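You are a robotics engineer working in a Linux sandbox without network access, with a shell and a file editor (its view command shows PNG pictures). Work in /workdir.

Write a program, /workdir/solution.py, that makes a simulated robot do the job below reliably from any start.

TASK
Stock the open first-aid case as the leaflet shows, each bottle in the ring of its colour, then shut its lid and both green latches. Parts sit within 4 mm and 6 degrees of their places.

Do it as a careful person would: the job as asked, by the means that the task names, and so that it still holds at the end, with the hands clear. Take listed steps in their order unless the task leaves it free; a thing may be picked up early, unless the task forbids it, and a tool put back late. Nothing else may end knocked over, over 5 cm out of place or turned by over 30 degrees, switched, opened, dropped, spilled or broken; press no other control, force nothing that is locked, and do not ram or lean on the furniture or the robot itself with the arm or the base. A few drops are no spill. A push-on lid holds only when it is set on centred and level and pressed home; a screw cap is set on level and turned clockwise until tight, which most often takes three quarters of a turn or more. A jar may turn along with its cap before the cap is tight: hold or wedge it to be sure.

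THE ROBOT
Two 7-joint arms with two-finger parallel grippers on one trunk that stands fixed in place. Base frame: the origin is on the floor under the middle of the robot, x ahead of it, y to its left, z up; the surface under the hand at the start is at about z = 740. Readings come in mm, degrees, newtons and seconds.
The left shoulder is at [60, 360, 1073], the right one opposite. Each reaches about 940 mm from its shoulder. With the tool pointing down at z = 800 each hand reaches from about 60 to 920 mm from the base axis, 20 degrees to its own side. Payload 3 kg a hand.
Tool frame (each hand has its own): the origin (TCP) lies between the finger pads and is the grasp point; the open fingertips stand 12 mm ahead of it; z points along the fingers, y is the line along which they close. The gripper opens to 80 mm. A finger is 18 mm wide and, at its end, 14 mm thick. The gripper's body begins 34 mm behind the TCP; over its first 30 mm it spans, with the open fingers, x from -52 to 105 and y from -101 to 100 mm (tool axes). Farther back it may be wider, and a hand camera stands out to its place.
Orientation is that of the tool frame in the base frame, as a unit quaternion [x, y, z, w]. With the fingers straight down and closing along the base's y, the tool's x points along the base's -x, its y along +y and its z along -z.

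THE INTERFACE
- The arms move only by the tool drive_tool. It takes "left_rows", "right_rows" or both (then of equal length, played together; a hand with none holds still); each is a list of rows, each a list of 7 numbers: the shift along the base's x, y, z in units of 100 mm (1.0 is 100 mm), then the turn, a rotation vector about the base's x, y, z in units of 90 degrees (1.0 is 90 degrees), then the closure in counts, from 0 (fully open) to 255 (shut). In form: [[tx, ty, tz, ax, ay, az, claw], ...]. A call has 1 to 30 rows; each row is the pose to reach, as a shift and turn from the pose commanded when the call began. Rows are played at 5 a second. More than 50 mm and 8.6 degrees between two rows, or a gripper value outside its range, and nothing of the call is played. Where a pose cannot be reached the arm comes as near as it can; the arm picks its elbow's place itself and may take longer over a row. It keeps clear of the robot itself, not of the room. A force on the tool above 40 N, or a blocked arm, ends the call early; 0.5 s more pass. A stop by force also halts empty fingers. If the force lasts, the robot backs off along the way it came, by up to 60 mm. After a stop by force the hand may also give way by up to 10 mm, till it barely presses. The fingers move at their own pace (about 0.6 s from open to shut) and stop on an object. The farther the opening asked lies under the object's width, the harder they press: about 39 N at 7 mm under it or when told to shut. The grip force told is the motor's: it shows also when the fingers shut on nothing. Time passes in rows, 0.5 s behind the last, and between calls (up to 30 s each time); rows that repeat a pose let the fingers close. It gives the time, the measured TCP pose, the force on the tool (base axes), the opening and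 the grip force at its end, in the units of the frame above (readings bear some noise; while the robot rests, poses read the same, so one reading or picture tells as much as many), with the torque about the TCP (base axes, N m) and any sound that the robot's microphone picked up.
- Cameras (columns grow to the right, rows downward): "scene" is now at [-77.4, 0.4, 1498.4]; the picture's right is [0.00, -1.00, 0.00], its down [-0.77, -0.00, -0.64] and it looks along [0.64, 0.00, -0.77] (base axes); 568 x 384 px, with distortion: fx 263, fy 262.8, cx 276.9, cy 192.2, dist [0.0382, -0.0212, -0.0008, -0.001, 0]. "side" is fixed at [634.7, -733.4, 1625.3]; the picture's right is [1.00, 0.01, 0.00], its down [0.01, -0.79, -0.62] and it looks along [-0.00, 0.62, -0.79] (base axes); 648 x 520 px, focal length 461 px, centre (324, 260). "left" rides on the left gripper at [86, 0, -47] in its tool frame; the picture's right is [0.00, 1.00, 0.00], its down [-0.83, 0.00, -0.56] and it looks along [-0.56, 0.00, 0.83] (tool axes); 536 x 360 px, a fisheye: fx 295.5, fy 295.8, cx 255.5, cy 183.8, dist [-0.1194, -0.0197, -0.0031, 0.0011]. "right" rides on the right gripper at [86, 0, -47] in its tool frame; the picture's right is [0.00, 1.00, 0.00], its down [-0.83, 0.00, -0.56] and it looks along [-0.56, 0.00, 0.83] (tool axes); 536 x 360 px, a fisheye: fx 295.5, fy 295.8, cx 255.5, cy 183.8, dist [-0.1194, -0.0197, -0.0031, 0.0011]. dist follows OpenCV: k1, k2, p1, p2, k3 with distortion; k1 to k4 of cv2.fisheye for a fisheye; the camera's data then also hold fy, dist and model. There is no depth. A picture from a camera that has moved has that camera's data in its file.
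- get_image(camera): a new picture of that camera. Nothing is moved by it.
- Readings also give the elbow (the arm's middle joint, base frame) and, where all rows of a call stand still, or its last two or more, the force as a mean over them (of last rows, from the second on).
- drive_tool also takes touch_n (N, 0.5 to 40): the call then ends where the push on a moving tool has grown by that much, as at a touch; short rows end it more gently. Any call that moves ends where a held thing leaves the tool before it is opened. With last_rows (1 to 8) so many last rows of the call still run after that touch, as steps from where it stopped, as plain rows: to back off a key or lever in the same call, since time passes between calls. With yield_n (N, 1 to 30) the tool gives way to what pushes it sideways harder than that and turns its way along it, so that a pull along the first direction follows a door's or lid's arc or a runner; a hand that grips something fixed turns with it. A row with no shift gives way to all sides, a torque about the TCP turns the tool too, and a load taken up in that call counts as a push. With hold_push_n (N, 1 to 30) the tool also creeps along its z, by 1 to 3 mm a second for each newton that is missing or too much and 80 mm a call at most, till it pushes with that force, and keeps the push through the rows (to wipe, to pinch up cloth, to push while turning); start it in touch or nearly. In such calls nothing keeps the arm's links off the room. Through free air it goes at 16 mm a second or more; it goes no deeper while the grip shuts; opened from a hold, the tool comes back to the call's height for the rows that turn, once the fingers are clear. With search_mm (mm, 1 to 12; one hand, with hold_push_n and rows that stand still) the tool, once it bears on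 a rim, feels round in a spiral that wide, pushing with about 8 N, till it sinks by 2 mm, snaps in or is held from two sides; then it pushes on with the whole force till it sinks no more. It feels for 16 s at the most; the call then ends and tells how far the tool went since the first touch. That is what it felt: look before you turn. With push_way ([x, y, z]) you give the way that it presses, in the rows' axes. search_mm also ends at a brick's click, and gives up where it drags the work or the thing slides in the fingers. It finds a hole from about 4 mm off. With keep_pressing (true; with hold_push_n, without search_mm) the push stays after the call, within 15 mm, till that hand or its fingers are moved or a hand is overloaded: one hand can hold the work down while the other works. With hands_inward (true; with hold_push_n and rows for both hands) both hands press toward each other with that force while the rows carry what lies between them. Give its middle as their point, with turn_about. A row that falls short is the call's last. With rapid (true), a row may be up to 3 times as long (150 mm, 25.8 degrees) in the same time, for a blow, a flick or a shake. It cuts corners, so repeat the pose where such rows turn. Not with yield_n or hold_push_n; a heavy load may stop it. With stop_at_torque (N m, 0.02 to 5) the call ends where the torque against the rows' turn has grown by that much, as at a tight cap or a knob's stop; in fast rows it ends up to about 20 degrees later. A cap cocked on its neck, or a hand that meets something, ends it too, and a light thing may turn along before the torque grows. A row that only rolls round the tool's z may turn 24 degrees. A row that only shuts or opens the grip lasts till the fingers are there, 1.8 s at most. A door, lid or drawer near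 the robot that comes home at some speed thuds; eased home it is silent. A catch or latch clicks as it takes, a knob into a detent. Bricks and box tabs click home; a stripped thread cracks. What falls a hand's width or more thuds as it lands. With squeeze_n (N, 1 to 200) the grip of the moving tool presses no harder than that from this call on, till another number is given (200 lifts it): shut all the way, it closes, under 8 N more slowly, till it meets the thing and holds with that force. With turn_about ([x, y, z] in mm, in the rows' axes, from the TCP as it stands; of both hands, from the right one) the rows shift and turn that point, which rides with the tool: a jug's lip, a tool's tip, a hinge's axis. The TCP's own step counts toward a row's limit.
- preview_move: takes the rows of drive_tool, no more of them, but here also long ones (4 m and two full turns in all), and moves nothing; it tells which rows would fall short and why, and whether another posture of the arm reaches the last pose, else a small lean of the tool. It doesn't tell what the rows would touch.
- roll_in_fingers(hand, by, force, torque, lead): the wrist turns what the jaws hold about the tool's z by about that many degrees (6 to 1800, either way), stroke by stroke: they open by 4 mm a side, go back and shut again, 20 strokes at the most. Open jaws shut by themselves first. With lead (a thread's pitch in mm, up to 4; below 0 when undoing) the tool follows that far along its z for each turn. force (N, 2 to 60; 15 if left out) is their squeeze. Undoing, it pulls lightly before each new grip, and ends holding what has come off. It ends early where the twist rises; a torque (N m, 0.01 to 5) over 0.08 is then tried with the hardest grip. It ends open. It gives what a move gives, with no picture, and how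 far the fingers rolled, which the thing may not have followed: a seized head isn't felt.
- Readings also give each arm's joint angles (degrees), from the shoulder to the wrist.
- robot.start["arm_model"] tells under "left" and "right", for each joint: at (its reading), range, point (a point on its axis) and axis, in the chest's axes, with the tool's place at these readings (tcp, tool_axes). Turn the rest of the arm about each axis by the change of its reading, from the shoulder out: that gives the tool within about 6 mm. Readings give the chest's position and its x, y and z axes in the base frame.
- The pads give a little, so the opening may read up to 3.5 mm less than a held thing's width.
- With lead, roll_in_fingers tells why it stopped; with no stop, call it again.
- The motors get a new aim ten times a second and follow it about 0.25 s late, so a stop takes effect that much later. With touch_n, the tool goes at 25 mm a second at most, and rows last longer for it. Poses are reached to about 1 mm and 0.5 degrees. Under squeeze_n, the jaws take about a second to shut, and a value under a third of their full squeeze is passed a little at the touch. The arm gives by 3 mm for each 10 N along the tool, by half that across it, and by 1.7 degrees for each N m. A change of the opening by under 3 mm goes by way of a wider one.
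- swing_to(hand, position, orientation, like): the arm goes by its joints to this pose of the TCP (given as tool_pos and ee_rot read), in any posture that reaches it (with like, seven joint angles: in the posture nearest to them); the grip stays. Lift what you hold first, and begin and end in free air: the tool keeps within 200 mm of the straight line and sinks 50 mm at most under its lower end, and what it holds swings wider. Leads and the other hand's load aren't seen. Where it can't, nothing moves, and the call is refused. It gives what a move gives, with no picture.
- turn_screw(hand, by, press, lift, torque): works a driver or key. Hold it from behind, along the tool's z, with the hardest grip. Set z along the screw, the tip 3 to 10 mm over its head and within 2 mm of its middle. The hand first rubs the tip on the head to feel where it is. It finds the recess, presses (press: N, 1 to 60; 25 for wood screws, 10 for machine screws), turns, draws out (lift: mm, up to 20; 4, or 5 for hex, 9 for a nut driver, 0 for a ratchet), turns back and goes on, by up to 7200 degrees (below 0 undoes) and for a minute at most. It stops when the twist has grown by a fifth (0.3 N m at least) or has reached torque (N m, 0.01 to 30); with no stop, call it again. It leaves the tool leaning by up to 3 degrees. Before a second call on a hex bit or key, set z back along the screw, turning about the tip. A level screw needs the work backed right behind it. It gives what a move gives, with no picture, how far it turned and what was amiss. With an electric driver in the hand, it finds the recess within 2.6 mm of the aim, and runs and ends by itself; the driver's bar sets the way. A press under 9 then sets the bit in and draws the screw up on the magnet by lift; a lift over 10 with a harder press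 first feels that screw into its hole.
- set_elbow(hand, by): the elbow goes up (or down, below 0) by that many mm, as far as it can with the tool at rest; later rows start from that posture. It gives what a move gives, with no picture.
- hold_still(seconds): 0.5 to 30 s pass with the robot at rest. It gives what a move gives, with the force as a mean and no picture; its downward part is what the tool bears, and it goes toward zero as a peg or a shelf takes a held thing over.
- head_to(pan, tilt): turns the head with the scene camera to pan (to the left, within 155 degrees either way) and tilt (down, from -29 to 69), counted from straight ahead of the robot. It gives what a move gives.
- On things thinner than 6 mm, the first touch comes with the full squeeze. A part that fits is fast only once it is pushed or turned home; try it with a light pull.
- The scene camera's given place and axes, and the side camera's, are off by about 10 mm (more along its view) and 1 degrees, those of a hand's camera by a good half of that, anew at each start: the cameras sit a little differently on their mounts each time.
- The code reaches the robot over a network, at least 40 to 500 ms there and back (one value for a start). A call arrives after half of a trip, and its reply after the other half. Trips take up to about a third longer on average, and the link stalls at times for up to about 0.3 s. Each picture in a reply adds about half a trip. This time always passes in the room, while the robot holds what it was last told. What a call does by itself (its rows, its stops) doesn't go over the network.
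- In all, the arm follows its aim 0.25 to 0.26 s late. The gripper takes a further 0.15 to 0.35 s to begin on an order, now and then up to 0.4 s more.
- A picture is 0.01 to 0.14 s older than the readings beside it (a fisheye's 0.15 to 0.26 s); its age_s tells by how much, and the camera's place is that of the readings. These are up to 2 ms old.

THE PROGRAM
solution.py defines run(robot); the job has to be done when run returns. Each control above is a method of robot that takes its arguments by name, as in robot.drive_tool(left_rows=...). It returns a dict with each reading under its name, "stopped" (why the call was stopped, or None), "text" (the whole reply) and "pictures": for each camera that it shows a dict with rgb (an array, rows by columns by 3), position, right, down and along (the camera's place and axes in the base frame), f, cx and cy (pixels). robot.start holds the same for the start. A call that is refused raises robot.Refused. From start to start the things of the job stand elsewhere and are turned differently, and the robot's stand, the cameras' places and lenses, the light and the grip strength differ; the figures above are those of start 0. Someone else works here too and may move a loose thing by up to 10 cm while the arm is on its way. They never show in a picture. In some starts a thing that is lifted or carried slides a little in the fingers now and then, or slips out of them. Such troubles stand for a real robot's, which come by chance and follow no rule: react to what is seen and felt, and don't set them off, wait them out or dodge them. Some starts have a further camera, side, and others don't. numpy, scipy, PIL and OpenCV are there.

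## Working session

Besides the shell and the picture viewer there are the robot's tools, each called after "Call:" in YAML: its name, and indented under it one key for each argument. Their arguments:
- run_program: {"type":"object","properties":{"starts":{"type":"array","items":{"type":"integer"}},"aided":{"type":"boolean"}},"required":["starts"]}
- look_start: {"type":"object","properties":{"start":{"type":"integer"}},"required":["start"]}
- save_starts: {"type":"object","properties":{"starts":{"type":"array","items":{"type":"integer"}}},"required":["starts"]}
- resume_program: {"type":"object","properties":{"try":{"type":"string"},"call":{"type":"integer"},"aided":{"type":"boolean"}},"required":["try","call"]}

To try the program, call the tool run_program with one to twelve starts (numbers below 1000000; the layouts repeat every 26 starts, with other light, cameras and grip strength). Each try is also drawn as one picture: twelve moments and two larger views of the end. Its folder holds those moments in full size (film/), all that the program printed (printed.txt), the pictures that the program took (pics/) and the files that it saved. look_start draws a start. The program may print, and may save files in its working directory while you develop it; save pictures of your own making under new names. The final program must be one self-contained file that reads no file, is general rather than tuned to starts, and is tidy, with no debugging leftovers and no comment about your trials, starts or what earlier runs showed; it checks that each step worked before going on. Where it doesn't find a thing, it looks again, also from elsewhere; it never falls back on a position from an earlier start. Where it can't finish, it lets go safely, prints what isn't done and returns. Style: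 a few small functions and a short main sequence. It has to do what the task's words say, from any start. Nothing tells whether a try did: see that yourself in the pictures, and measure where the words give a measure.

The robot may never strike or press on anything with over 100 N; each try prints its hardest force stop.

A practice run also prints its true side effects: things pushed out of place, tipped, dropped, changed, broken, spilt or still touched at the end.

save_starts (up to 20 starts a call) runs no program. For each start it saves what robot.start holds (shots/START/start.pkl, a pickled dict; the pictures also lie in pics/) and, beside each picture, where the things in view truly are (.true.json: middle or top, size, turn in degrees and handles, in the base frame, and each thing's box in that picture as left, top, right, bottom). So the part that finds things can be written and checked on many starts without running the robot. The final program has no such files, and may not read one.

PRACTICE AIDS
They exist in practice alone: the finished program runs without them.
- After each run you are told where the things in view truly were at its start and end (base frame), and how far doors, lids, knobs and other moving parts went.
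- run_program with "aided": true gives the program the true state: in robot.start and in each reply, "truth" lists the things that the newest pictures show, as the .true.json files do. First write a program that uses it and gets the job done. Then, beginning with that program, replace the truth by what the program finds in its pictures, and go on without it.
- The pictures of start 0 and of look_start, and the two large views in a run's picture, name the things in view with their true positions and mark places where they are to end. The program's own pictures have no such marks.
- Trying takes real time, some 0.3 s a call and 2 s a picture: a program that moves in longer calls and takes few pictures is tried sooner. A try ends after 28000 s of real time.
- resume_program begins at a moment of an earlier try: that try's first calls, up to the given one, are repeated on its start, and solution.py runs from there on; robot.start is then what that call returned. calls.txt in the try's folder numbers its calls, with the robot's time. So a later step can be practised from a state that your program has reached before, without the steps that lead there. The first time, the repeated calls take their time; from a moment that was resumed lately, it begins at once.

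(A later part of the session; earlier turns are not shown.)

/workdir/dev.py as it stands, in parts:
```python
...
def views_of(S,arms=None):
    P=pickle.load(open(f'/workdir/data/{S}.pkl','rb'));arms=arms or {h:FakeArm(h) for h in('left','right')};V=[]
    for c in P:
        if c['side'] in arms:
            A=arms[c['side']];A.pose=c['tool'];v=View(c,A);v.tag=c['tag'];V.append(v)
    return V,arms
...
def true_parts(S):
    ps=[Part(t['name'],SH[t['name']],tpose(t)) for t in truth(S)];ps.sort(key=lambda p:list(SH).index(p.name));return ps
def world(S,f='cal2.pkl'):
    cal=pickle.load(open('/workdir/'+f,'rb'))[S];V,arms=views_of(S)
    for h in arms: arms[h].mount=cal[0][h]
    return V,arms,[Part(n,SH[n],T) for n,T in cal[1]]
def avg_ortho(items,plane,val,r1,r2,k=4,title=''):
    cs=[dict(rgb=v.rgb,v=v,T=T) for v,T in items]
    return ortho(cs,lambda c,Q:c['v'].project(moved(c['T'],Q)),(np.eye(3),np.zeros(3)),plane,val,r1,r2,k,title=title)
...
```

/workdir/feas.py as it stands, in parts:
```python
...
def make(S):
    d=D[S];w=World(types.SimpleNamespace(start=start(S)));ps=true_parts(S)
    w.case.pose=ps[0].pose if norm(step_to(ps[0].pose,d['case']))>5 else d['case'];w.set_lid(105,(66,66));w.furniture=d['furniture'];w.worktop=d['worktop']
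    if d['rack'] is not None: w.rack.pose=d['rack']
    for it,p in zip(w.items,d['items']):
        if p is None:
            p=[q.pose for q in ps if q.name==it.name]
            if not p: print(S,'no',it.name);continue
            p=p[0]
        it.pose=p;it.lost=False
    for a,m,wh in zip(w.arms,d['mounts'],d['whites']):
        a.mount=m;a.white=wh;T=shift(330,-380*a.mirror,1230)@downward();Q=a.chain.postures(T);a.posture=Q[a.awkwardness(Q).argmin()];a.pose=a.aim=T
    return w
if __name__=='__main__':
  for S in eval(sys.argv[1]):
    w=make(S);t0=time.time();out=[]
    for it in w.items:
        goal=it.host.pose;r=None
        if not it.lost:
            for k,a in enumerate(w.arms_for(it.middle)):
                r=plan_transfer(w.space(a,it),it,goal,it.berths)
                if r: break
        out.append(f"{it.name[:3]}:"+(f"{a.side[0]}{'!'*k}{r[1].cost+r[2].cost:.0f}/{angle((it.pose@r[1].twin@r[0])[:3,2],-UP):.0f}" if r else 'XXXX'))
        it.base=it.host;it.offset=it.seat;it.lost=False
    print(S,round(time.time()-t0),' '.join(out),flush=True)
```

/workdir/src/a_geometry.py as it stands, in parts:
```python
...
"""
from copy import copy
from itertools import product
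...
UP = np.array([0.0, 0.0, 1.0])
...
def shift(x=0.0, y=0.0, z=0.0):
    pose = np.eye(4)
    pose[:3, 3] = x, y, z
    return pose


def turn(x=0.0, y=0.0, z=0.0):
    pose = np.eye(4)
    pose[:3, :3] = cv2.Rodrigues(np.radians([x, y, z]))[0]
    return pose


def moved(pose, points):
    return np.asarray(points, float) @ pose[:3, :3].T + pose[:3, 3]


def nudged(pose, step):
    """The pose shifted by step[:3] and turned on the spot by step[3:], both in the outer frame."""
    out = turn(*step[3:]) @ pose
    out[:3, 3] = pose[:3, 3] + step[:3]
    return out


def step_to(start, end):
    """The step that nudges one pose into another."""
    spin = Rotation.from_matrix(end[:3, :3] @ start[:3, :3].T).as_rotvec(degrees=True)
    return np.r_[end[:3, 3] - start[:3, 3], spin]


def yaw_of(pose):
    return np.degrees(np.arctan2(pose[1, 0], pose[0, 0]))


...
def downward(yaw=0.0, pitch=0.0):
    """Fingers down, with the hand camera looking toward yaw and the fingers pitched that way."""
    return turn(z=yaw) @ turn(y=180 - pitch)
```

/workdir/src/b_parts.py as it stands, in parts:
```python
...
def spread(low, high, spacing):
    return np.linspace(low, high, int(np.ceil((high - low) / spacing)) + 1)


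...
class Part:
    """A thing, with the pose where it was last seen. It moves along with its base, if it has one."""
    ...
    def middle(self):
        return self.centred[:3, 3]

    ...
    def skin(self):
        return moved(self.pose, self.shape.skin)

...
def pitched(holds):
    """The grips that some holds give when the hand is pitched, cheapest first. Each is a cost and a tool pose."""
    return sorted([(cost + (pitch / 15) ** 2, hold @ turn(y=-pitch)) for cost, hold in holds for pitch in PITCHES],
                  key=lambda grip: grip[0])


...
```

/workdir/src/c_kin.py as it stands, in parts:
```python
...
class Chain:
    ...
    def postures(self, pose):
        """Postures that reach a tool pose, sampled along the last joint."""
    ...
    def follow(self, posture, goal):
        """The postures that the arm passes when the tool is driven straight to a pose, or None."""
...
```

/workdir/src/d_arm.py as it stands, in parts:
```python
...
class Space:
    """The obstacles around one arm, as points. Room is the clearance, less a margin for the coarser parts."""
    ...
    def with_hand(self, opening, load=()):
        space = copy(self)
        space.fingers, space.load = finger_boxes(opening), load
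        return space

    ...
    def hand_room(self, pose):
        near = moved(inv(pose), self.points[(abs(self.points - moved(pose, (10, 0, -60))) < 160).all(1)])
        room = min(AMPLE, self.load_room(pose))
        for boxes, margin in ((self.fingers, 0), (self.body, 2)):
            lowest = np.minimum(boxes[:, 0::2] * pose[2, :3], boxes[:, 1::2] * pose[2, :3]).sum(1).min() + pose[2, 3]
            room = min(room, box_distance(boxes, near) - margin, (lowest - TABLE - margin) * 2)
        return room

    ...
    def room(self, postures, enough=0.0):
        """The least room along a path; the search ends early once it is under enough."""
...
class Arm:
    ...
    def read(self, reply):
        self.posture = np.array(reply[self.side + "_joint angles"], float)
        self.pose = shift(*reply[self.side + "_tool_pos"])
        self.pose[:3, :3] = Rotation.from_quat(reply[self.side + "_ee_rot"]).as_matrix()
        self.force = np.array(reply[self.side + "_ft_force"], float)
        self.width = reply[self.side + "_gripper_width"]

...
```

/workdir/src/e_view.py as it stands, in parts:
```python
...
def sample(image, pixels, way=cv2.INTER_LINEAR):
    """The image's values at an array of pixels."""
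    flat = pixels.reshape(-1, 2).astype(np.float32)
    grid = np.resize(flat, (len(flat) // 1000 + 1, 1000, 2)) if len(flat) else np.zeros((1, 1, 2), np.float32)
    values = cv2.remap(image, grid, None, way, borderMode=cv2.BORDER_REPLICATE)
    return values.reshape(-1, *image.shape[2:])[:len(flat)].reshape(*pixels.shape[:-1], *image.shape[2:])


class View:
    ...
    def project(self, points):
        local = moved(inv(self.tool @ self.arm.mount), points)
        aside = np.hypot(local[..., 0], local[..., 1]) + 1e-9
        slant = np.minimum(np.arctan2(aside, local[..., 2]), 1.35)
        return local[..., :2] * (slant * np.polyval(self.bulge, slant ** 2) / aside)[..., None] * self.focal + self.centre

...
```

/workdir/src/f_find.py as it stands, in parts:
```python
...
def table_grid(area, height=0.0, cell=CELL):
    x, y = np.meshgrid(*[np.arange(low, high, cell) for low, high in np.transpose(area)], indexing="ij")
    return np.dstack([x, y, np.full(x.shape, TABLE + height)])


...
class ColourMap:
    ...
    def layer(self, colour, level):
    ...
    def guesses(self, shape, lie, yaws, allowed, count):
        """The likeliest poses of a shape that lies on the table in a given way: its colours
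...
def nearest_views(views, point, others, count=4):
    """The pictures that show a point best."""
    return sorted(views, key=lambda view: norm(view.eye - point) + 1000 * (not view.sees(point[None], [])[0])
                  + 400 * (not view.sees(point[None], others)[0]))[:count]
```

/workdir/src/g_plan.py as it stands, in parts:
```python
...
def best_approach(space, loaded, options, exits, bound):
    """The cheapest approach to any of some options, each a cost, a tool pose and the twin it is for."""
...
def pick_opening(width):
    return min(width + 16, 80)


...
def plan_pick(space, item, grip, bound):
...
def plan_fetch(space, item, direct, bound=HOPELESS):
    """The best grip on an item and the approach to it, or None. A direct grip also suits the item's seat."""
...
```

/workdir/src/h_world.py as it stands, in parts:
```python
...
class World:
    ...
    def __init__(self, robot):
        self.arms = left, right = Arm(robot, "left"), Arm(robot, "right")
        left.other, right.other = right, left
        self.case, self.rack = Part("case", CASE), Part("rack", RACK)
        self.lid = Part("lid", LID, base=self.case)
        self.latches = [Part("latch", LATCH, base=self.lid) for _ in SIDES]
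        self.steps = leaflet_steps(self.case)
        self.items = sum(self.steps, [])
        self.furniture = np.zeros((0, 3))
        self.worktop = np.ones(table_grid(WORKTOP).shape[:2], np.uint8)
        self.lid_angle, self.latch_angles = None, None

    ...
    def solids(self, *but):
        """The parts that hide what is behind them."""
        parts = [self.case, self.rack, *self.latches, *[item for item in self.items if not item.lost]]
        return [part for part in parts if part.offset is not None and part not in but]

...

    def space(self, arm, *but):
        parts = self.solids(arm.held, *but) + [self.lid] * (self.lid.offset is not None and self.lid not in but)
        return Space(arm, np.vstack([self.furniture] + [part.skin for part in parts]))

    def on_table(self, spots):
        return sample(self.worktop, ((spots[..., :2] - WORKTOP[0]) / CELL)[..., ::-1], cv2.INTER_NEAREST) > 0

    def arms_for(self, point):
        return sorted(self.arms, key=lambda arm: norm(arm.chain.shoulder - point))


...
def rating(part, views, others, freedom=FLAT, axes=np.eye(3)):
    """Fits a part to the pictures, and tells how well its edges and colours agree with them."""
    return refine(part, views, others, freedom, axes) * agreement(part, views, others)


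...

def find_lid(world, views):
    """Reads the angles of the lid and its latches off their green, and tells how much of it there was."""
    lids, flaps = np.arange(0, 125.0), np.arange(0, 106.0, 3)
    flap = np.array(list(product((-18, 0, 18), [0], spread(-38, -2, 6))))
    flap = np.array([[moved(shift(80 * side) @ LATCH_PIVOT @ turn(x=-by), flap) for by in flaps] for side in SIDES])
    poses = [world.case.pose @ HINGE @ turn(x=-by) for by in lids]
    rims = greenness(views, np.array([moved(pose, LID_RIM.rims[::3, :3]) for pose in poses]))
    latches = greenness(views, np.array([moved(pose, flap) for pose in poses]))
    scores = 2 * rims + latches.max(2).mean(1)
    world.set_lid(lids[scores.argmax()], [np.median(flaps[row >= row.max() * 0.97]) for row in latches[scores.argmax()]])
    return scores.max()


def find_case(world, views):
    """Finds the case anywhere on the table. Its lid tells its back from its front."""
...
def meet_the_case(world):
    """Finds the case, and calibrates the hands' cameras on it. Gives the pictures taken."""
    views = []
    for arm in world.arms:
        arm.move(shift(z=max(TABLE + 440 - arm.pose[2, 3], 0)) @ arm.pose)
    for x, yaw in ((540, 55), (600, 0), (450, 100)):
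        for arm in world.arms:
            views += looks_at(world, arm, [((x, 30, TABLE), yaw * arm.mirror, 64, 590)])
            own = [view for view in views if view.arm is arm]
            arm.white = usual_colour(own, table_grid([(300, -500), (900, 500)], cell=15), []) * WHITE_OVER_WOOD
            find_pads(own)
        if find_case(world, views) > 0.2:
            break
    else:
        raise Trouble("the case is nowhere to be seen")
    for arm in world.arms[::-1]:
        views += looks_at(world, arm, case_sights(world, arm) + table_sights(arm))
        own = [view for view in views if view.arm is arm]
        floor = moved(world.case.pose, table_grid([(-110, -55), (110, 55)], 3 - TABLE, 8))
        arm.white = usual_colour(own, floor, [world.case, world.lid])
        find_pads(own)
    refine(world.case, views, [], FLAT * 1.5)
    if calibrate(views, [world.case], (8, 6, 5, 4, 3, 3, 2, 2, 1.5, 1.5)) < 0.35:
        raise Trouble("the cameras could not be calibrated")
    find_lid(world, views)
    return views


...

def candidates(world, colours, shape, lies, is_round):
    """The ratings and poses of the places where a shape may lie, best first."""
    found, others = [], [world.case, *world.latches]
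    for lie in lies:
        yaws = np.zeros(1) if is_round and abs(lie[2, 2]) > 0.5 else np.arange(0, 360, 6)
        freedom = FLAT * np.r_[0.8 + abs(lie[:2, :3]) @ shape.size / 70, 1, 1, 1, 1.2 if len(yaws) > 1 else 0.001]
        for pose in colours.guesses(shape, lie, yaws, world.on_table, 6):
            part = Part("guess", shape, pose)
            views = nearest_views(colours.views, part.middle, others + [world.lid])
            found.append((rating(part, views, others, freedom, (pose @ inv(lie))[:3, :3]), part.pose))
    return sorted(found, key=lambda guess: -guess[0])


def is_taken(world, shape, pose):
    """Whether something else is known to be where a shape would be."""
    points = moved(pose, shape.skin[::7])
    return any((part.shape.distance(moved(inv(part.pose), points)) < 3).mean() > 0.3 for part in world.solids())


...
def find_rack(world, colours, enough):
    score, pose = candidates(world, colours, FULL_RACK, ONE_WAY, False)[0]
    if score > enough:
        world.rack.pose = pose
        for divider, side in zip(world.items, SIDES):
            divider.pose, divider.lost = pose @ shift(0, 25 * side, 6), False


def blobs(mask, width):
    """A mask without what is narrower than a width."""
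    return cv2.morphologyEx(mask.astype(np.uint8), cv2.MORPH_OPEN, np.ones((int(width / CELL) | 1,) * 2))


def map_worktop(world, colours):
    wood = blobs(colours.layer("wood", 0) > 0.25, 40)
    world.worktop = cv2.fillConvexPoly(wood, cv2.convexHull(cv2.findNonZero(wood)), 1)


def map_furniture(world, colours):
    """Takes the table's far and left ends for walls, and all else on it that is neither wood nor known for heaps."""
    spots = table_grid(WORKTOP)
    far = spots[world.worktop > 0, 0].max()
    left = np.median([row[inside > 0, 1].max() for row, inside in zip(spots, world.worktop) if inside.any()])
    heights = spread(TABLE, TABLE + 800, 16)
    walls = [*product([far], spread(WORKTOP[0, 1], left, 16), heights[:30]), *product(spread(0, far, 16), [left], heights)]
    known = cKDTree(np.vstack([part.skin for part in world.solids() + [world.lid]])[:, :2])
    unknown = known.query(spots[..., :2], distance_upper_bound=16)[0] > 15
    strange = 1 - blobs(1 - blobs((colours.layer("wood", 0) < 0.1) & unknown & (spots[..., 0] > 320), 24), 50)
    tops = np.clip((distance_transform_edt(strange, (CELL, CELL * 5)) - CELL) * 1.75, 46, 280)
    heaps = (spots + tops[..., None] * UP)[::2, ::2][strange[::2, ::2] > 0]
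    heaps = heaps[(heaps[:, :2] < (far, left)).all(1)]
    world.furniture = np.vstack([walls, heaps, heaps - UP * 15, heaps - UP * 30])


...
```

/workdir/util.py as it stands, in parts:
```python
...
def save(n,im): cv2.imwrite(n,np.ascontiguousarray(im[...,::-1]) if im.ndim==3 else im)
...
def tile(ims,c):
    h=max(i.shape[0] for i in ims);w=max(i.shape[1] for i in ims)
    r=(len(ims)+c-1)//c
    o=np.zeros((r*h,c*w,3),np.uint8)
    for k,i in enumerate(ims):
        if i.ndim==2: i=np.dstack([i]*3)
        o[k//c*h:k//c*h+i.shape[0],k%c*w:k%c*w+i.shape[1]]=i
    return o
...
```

View /workdir/v/a.png

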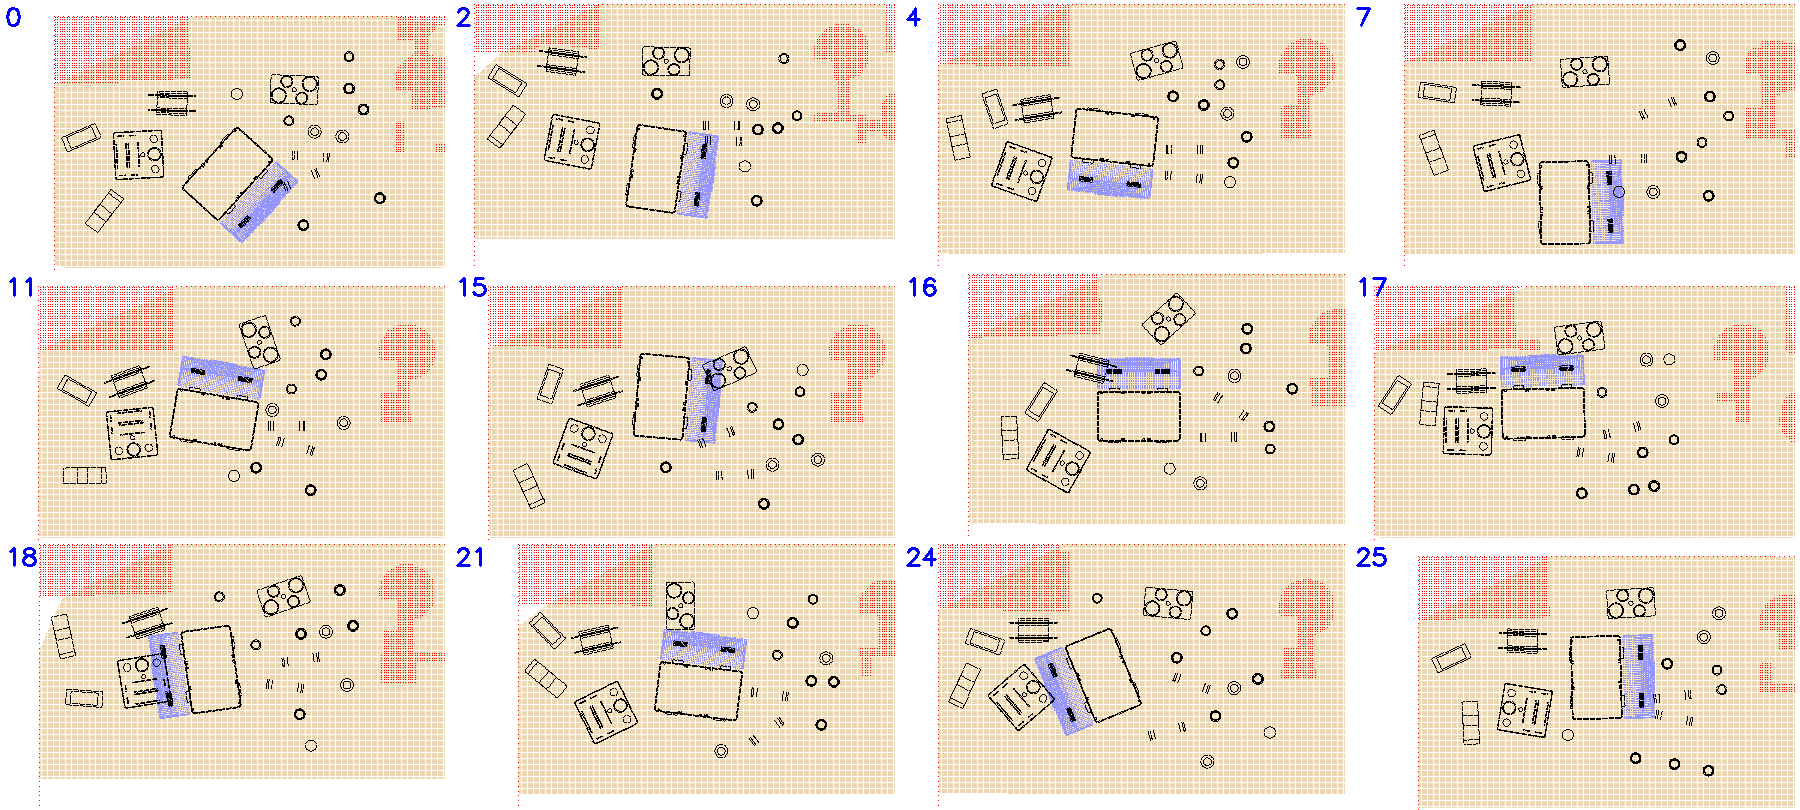

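```bash
cd /workdir && python - <<'EOF'
p='src/h_world.py';s=open(p).read()
s=s.replace("        self.worktop = np.ones(table_grid(WORKTOP).shape[:2], np.uint8)\n","        self.worktop = WORKTOP\n")
s=s.replace('''    def on_table(self, spots):
        return sample(self.worktop, ((spots[..., :2] - WORKTOP[0]) / CELL)[..., ::-1], cv2.INTER_NEAREST) > 0
''','''    def on_table(self, spots, margin=0):
        return ((spots[..., :2] > self.worktop[0] + margin) & (spots[..., :2] < self.worktop[1] - margin)).all(-1)
''')
s=s.replace('''    wood = blobs(colours.layer("wood", 0) > 0.25, 40)
    world.worktop = cv2.fillConvexPoly(wood, cv2.convexHull(cv2.findNonZero(wood)), 1)
''','''    wood = table_grid(WORKTOP)[blobs(colours.layer("wood", 0) > 0.25, 40) > 0, :2]
    world.worktop = np.array([wood.min(0), wood.max(0)])
''')
s=s.replace('''    spots = table_grid(WORKTOP)
    far = spots[world.worktop > 0, 0].max()
    left = np.median([row[inside > 0, 1].max() for row, inside in zip(spots, world.worktop) if inside.any()])
''','''    spots, (far, left) = table_grid(WORKTOP), world.worktop[1]
''')
a=s.index('def candidates(');b=s.index('def is_taken')
s=s[:a]+'''def tried(world, views, shape, pose, freedom, axes):
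    """The rating of a shape near a guessed pose, and the pose that fits best there."""
    part, others = Part("guess", shape, pose), [world.case, *world.latches]
    return rating(part, nearest_views(views, part.middle, others + [world.lid]), others, freedom, axes), part.pose


def candidates(world, colours, shape, lies, is_round):
    """The ratings and poses of the places where a shape may lie, best first."""
    found = []
    for lie in lies:
        yaws = np.zeros(1) if is_round and abs(lie[2, 2]) > 0.5 else np.arange(0, 360, 6)
        freedom = FLAT * np.r_[0.8 + abs(lie[:2, :3]) @ shape.size / 70, 1, 1, 1, 1.2 if len(yaws) > 1 else 0.001]
        found += [tried(world, colours.views, shape, pose, freedom, (pose @ inv(lie))[:3, :3])
                  for pose in colours.guesses(shape, lie, yaws, world.on_table, 6)]
    return sorted(found, key=lambda guess: -guess[0])


'''+s[b:]
s=s.replace('''    score, pose = candidates(world, colours, FULL_RACK, ONE_WAY, False)[0]
''','''    """Finds the rack with its dividers, taking care not to mistake one of them for the other."""
    _, pose = candidates(world, colours, FULL_RACK, ONE_WAY, False)[0]
    score, pose = max((tried(world, colours.views, FULL_RACK, pose @ shift(x, y) @ twin, FLAT * [3, 1, 1, 1, 1, 1], pose[:3, :3])
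                       for x, y, twin in product((0, 25, -25), (0, 50, -50), TWO_WAYS)), key=lambda guess: guess[0])
''')
s=s.replace("        if find_case(world, views) > 0.2:","        if find_case(world, views) > 0.4:")
s=s.replace('''    find_lid(world, views)
    return views
''','''    find_lid(world, views)
    world.case.lost = False
    return views
''')
open(p,'w').write(s)
s=open('feas.py').read()
s=s.replace("w.worktop=d['worktop']","w.worktop=d['worktop'] if d['worktop'].size==4 else np.array([f(table_grid(WORKTOP)[d['worktop']>0,:2],0) for f in (np.min,np.max)]);w.case.lost=False")
open('feas.py','w').write(s)
EOF
cat > src/i_way.py <<'EOF'
# ---------------------------------------------------------------- making way

WALL_GRIPS = pitched([(0, shift(-38, -81.85, 79) @ twin @ downward()) for twin in TWO_WAYS])
WALL_OPENING = 12


def slide_path(start, end):
    step = step_to(start, end)
    return [nudged(start, step * share) for share in spread(0, 1, 1 / (norm(step * [1, 1, 0, 0, 0, 4]) / 15 + 1))]


def free_stands(world):
    """The poses that the case can be slid to, nearest first."""
    start, kit = world.case.pose, world.kit()
    own = moved(inv(start), np.vstack([part.skin[::3] for part in kit[:2]]))
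    rest = cKDTree(np.vstack([world.furniture] + [part.skin for part in world.solids(*kit)]))

    def gap(pose):
        return rest.query(moved(pose, own), distance_upper_bound=30)[0].min()

    least = min(gap(start) - 1, 15)
    steps = [np.array([x, y, 0, 0, 0, yaw]) for x, y, yaw in product(range(-320, 161, 40), range(-200, 201, 40), range(-60, 61, 20))]
    for step in sorted(steps, key=lambda step: norm(step * [1, 1, 0, 0, 0, 4]))[1:]:
        pose = nudged(start, step)
        handy = max(norm((pose[:3, 3] - arm.chain.shoulder)[:2]) for arm in world.arms) < 770
        if handy and world.on_table(moved(pose, CASE.rims[:, :3]), 20).all():
            if gap(pose) > 20 and all(gap(between) > least for between in slide_path(start, pose)):
                yield pose


def plan_slide(world, arm, goal):
    """The grip on the case's front wall and the approach to it by which an arm can slide it to a pose, or None."""
    start = world.case.pose
    before = world.space(arm).with_hand(WALL_OPENING)
    with world.supposing(goal):
        after = world.space(arm).with_hand(WALL_OPENING)
    for _, grip in WALL_GRIPS[:10]:
        if min(before.hand_room(start @ grip), after.hand_room(goal @ grip)) > 1:
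            approach = best_approach(before, before, [(0, start @ grip, None)], lambda _: [(0, [UP * 20, UP * 75])], HOPELESS)
            if approach and can_slide(world, arm, approach.postures[-1], grip, slide_path(start, goal)):
                return grip, approach
    return None


def can_slide(world, arm, posture, grip, poses):
    for pose, lift in [(pose, 0) for pose in poses[::-3][::-1]] + [(poses[-1], 60)]:
        path = arm.chain.follow(posture, shift(z=lift) @ pose @ grip)
        with world.supposing(pose):
            if path is None or world.space(arm).with_hand(WALL_OPENING).room(path[-1:]) < 1:
                return False
        posture = path[-1]
    return True


def plan_way(world, items):
    """Seeks a stand for the case where it no longer keeps an arm from one of some items."""
    kit, picks = world.kit(), []
    for item, arm in product(items, world.arms):
        space = world.space(arm, item, *kit)
        for cost, grip in item.grips[:0 if item in kit else None]:
            if sum(pick[:2] == (item, arm) for pick in picks) < 6:
                picks += [(item, arm, pick.postures[::-3]) for pick in [plan_pick(space, item, grip, 30 - cost)] if pick]
    for pose in free_stands(world) if picks else ():
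        with world.supposing(pose):
            points = np.vstack([part.skin for part in kit])
            spaces = {arm: Space(arm, points) for arm in world.arms}
            helps = any(spaces[arm].with_hand(pick_opening(item.width)).room(postures, 12) >= 12 for item, arm, postures in picks)
        for arm in world.arms_for(world.case.middle) * helps:
            plan = plan_slide(world, arm, pose)
            if plan:
                return arm, *plan, pose
    return None


EOF
python - <<'EOF'
p='/workdir/src/h_world.py';s=open(p).read()
s=s.replace('''    def space(self, arm''','''    @contextmanager
    def supposing(self, pose):
        """For planning as if the case stood at another pose."""
        actual, self.case.pose = self.case.pose, pose
        try:
            yield
        finally:
            self.case.pose = actual

    def space(self, arm''')
open(p,'w').write(s)
p='/workdir/src/a_geometry.py';s=open(p).read()
s=s.replace("from copy import copy","from contextlib import contextmanager\nfrom copy import copy")
open(p,'w').write(s)
s=open('/workdir/feas.py').read()
s=s[:s.index("if __name__")]+'''if __name__=='__main__':
  for S in eval(sys.argv[1]):
    w=make(S);t0=time.time();out=[];ps=true_parts(S)
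    if S==2: w.items[0].pose=ps[1].pose;w.rack.pose=shift(*(ps[1].middle+ps[2].middle)[:2]/2,740)@turn(z=yaw_of(ps[1].pose))
    for step in w.steps:
        wait=list(step)
        while wait:
            done=None
            for direct in (True,False):
                for it in wait:
                    for k,a in enumerate(w.arms_for(it.middle)):
                        r=not done and plan_fetch(w.space(a,it),it,direct,45)
                        if r: done=it;out.append(f"{it.name[:3]}:{'' if direct else 'RE'}{a.side[0]}{r[1].cost:.0f}") if r[1].cost>22 or not direct else 0
            if not done:
                t1=time.time();r=plan_way(w,wait)
                if r: out.append(f"SLIDE({wait[0].name[:3]} {r[0].side[0]} {step_to(w.case.pose,r[3])[[0,1,5]].round()} {time.time()-t1:.0f}s)");w.case.pose=r[3];continue
                done=wait[0];out.append(done.name+':XXXX')
            done.base=done.host;done.offset=done.seat;wait.remove(done)
    print(S,round(time.time()-t0),' '.join(out),flush=True)
'''
open('/workdir/feas.py','w').write(s)
EOF
cd /workdir; (timeout 570 python feas.py '[6,7,9,11,2,24,3,14]' > fa.txt 2>&1 & timeout 570 python feas.py '[16,17,18,21,15,20,19,22]' > fb.txt 2>&1; wait); cat fa.txt fb.txt
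```

```text
6 97 wip:l24 gau:r34 SLIDE(blu r [ 40.  80. -20.] 5s)
7 91 syr:l28 wip:l23 gau:r25 SLIDE(bei l [ 0. 80.  0.] 2s)
9 114 wip:l22 SLIDE(bot r [-160.    0.  -20.] 4s) bot:r30 gau:r29 SLIDE(blu r [ 80. 120.   0.] 7s)
11 85 syr:l23 SLIDE(bot l [ 0.  0. 40.] 4s)
2 70 syr:l22 wip:l23 gau:r34
24 77 low:l27 syr:l36 wip:l23
16 294 SLIDE(low r [-40. -40.   0.] 1s) SLIDE(bot r [ 0. 40. 40.] 4s)
17 75 wip:REl23 bottle carrier:XXXX
18 82 low:l31 bot:REr6 syrup carton:XXXX SLIDE(iod l [-160. -120.   40.] 9s) iod:l24
21 102 syr:l24 wip:l24 SLIDE(bot r [  0.   0. -60.] 10s) bot:REr11 gau:r27 gau:r24
```

```bash
cd /workdir && python - <<'EOF'
from feas import *
for S in range(26):
    w=make(S);o=[]
    for it in w.items[2:4]:
        d=w.worktop[1,1]-it.middle[1];c=abs(it.pose[1,0])
        if d<104*c+26*np.sqrt(1-c*c)+25: o.append(f'{it.name} d{d:.0f} x{it.middle[0]:.0f} yaw{yaw_of(it.pose):.0f}')
    print(S,w.worktop.ravel(),o)
w=make(18);V,arms=views_of(18,{a.side:a for a in w.arms});ims=[]
for v in [v for v in V if v.arm.side=='left'][:4]:
    im=(v.rgb*1.3).clip(0,255).astype(np.uint8)
    for q in v.project(np.array([(x,w.worktop[1,1],740) for x in range(200,1080,30)])): cv2.circle(im,tuple(q.astype(int)),1,(255,0,0),-1)
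    ims.append(im[::-1,::-1])
P=start(18)['pictures'];ims+=[P[k]['rgb'][:384,:568] for k in ('scene','side') if k in P]
save('v/a.png',tile(ims,3))
EOF
```

```text
0 [ 200. -720. 1036.  580.] []
1 [ 200. -720. 1036.  532.] []
2 [ 296. -720. 1076.  680.] ['syrup carton d109 x668 yaw-127']
3 [ 200. -720. 1036.  580.] ['wipes pack d91 x735 yaw-78']
4 [ 244. -720. 1076.  632.] ['syrup carton d66 x630 yaw102']
5 [ 200. -720. 1036.  532.] []
6 [ 200. -720. 1036.  580.] ['wipes pack d95 x681 yaw-39']
7 [ 244. -720. 1076.  580.] ['syrup carton d100 x581 yaw110']
8 [ 200. -720. 1036.  680.] []
9 [ 240. -720. 1076.  580.] ['wipes pack d92 x766 yaw155']
10 [ 244. -720. 1076.  580.] ['syrup carton d121 x578 yaw-129']
11 [ 200. -720. 1036.  632.] []
12 [ 200. -720. 1036.  532.] ['wipes pack d91 x652 yaw81']
13 [ 200. -720. 1036.  532.] ['syrup carton d100 x561 yaw-53']
14 [ 200. -720. 1036.  532.] []
15 [ 200. -720. 1036.  632.] []
16 [ 244. -720. 1076.  532.] []
17 [ 200. -720. 1036.  680.] ['wipes pack d70 x673 yaw56']
18 [ 296. -720. 1076.  628.] ['syrup carton d79 x769 yaw-78']
19 [ 244. -720. 1076.  580.] ['syrup carton d129 x605 yaw-65']
20 [ 200. -720. 1036.  532.] []
21 [ 244. -720. 1076.  532.] ['syrup carton d92 x628 yaw140', 'wipes pack d97 x787 yaw-46']
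22 [ 200. -720. 1036.  532.] []
23 [ 244. -720. 1076.  632.] ['wipes pack d87 x792 yaw-63']
24 [ 244. -720. 1076.  632.] ['syrup carton d87 x604 yaw-115']
25 [ 200. -720. 1036.  532.] []
```

View /workdir/v/a.png

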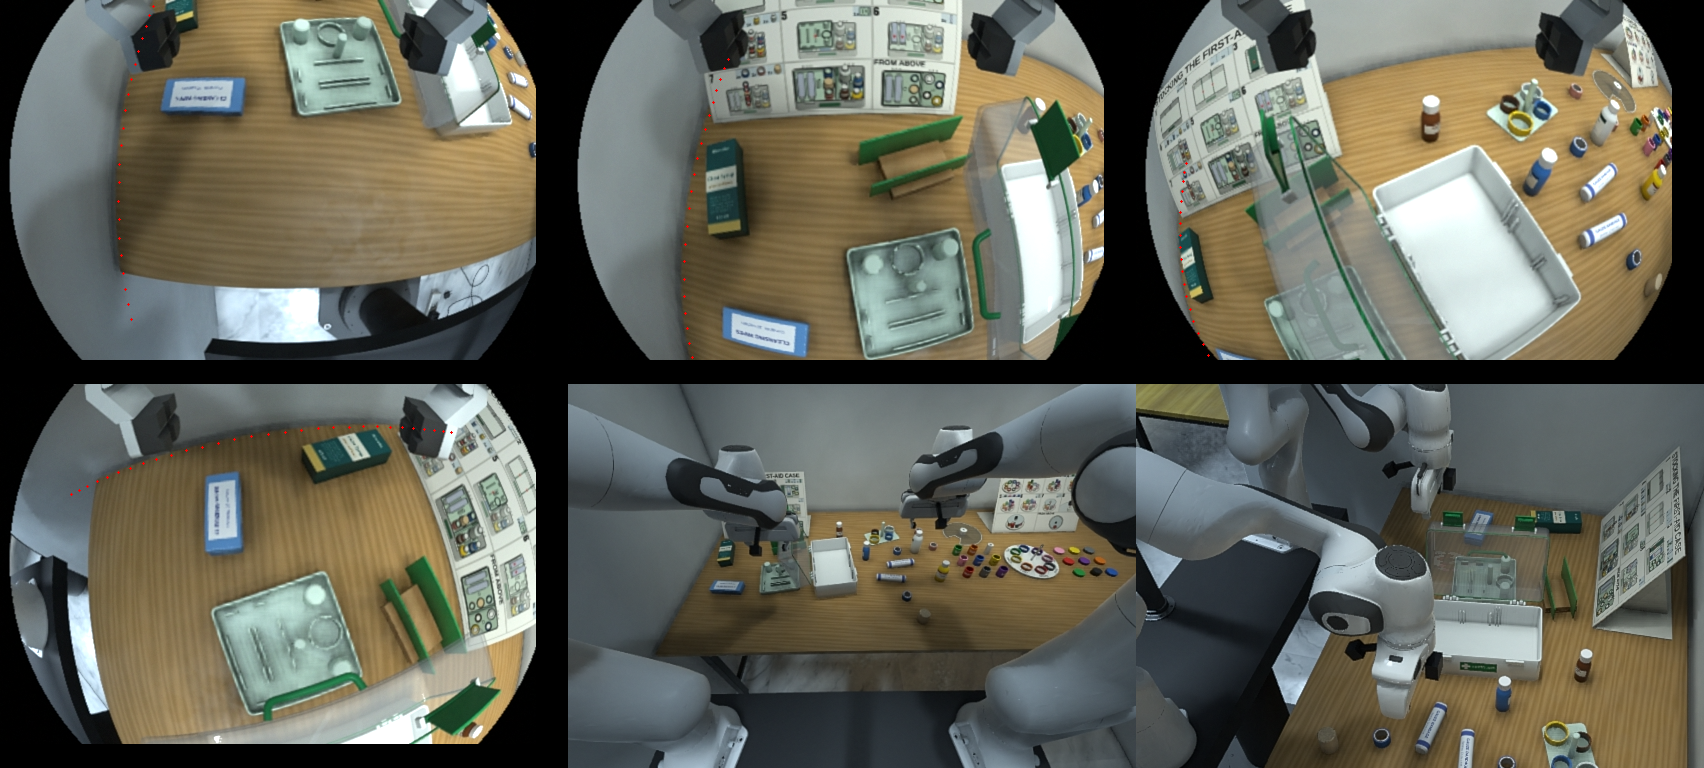

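```bash
cd /workdir && python - <<'EOF'
from feas import *
ims=[]
for S in (18,2,4,24):
    w=make(S);V,arms=views_of(S,{a.side:a for a in w.arms});v=[v for v in V if v.arm.side=='left'][0];e=w.worktop[1,1]
    ims.append(avg_ortho([(v,shift(y=e))],'z',0,(-300,100),(-200,200),k=1,title=f'{S}'))
for S in (18,2,4,24):
    w=make(S);P=start(S)['pictures']['scene'];im=(P['rgb']*1.5).clip(0,255).astype(np.uint8);im=up(im,2);R=np.array([P['right'],P['down'],P['along']])
    for dy,c in ((0,(255,0,0)),(50,(0,255,0)),(100,(0,0,255))):
        Q=(np.array([(w.worktop[1,0]+(50 if w.worktop[0,0]>280 else 10)+dy,w.worktop[1,1]+dy,z) for z in range(740,1500,40)])-P['position'])@R.T
        for q in Q[:,:2]/Q[:,2:]*P['f']+[P['cx'],P['cy']]: cv2.circle(im,tuple((q*2).astype(int)),1,c,-1)
    ims.append(im[:400,:400])
save('v/a.png',tile(ims,4))
EOF
```

```text
(no output)
```

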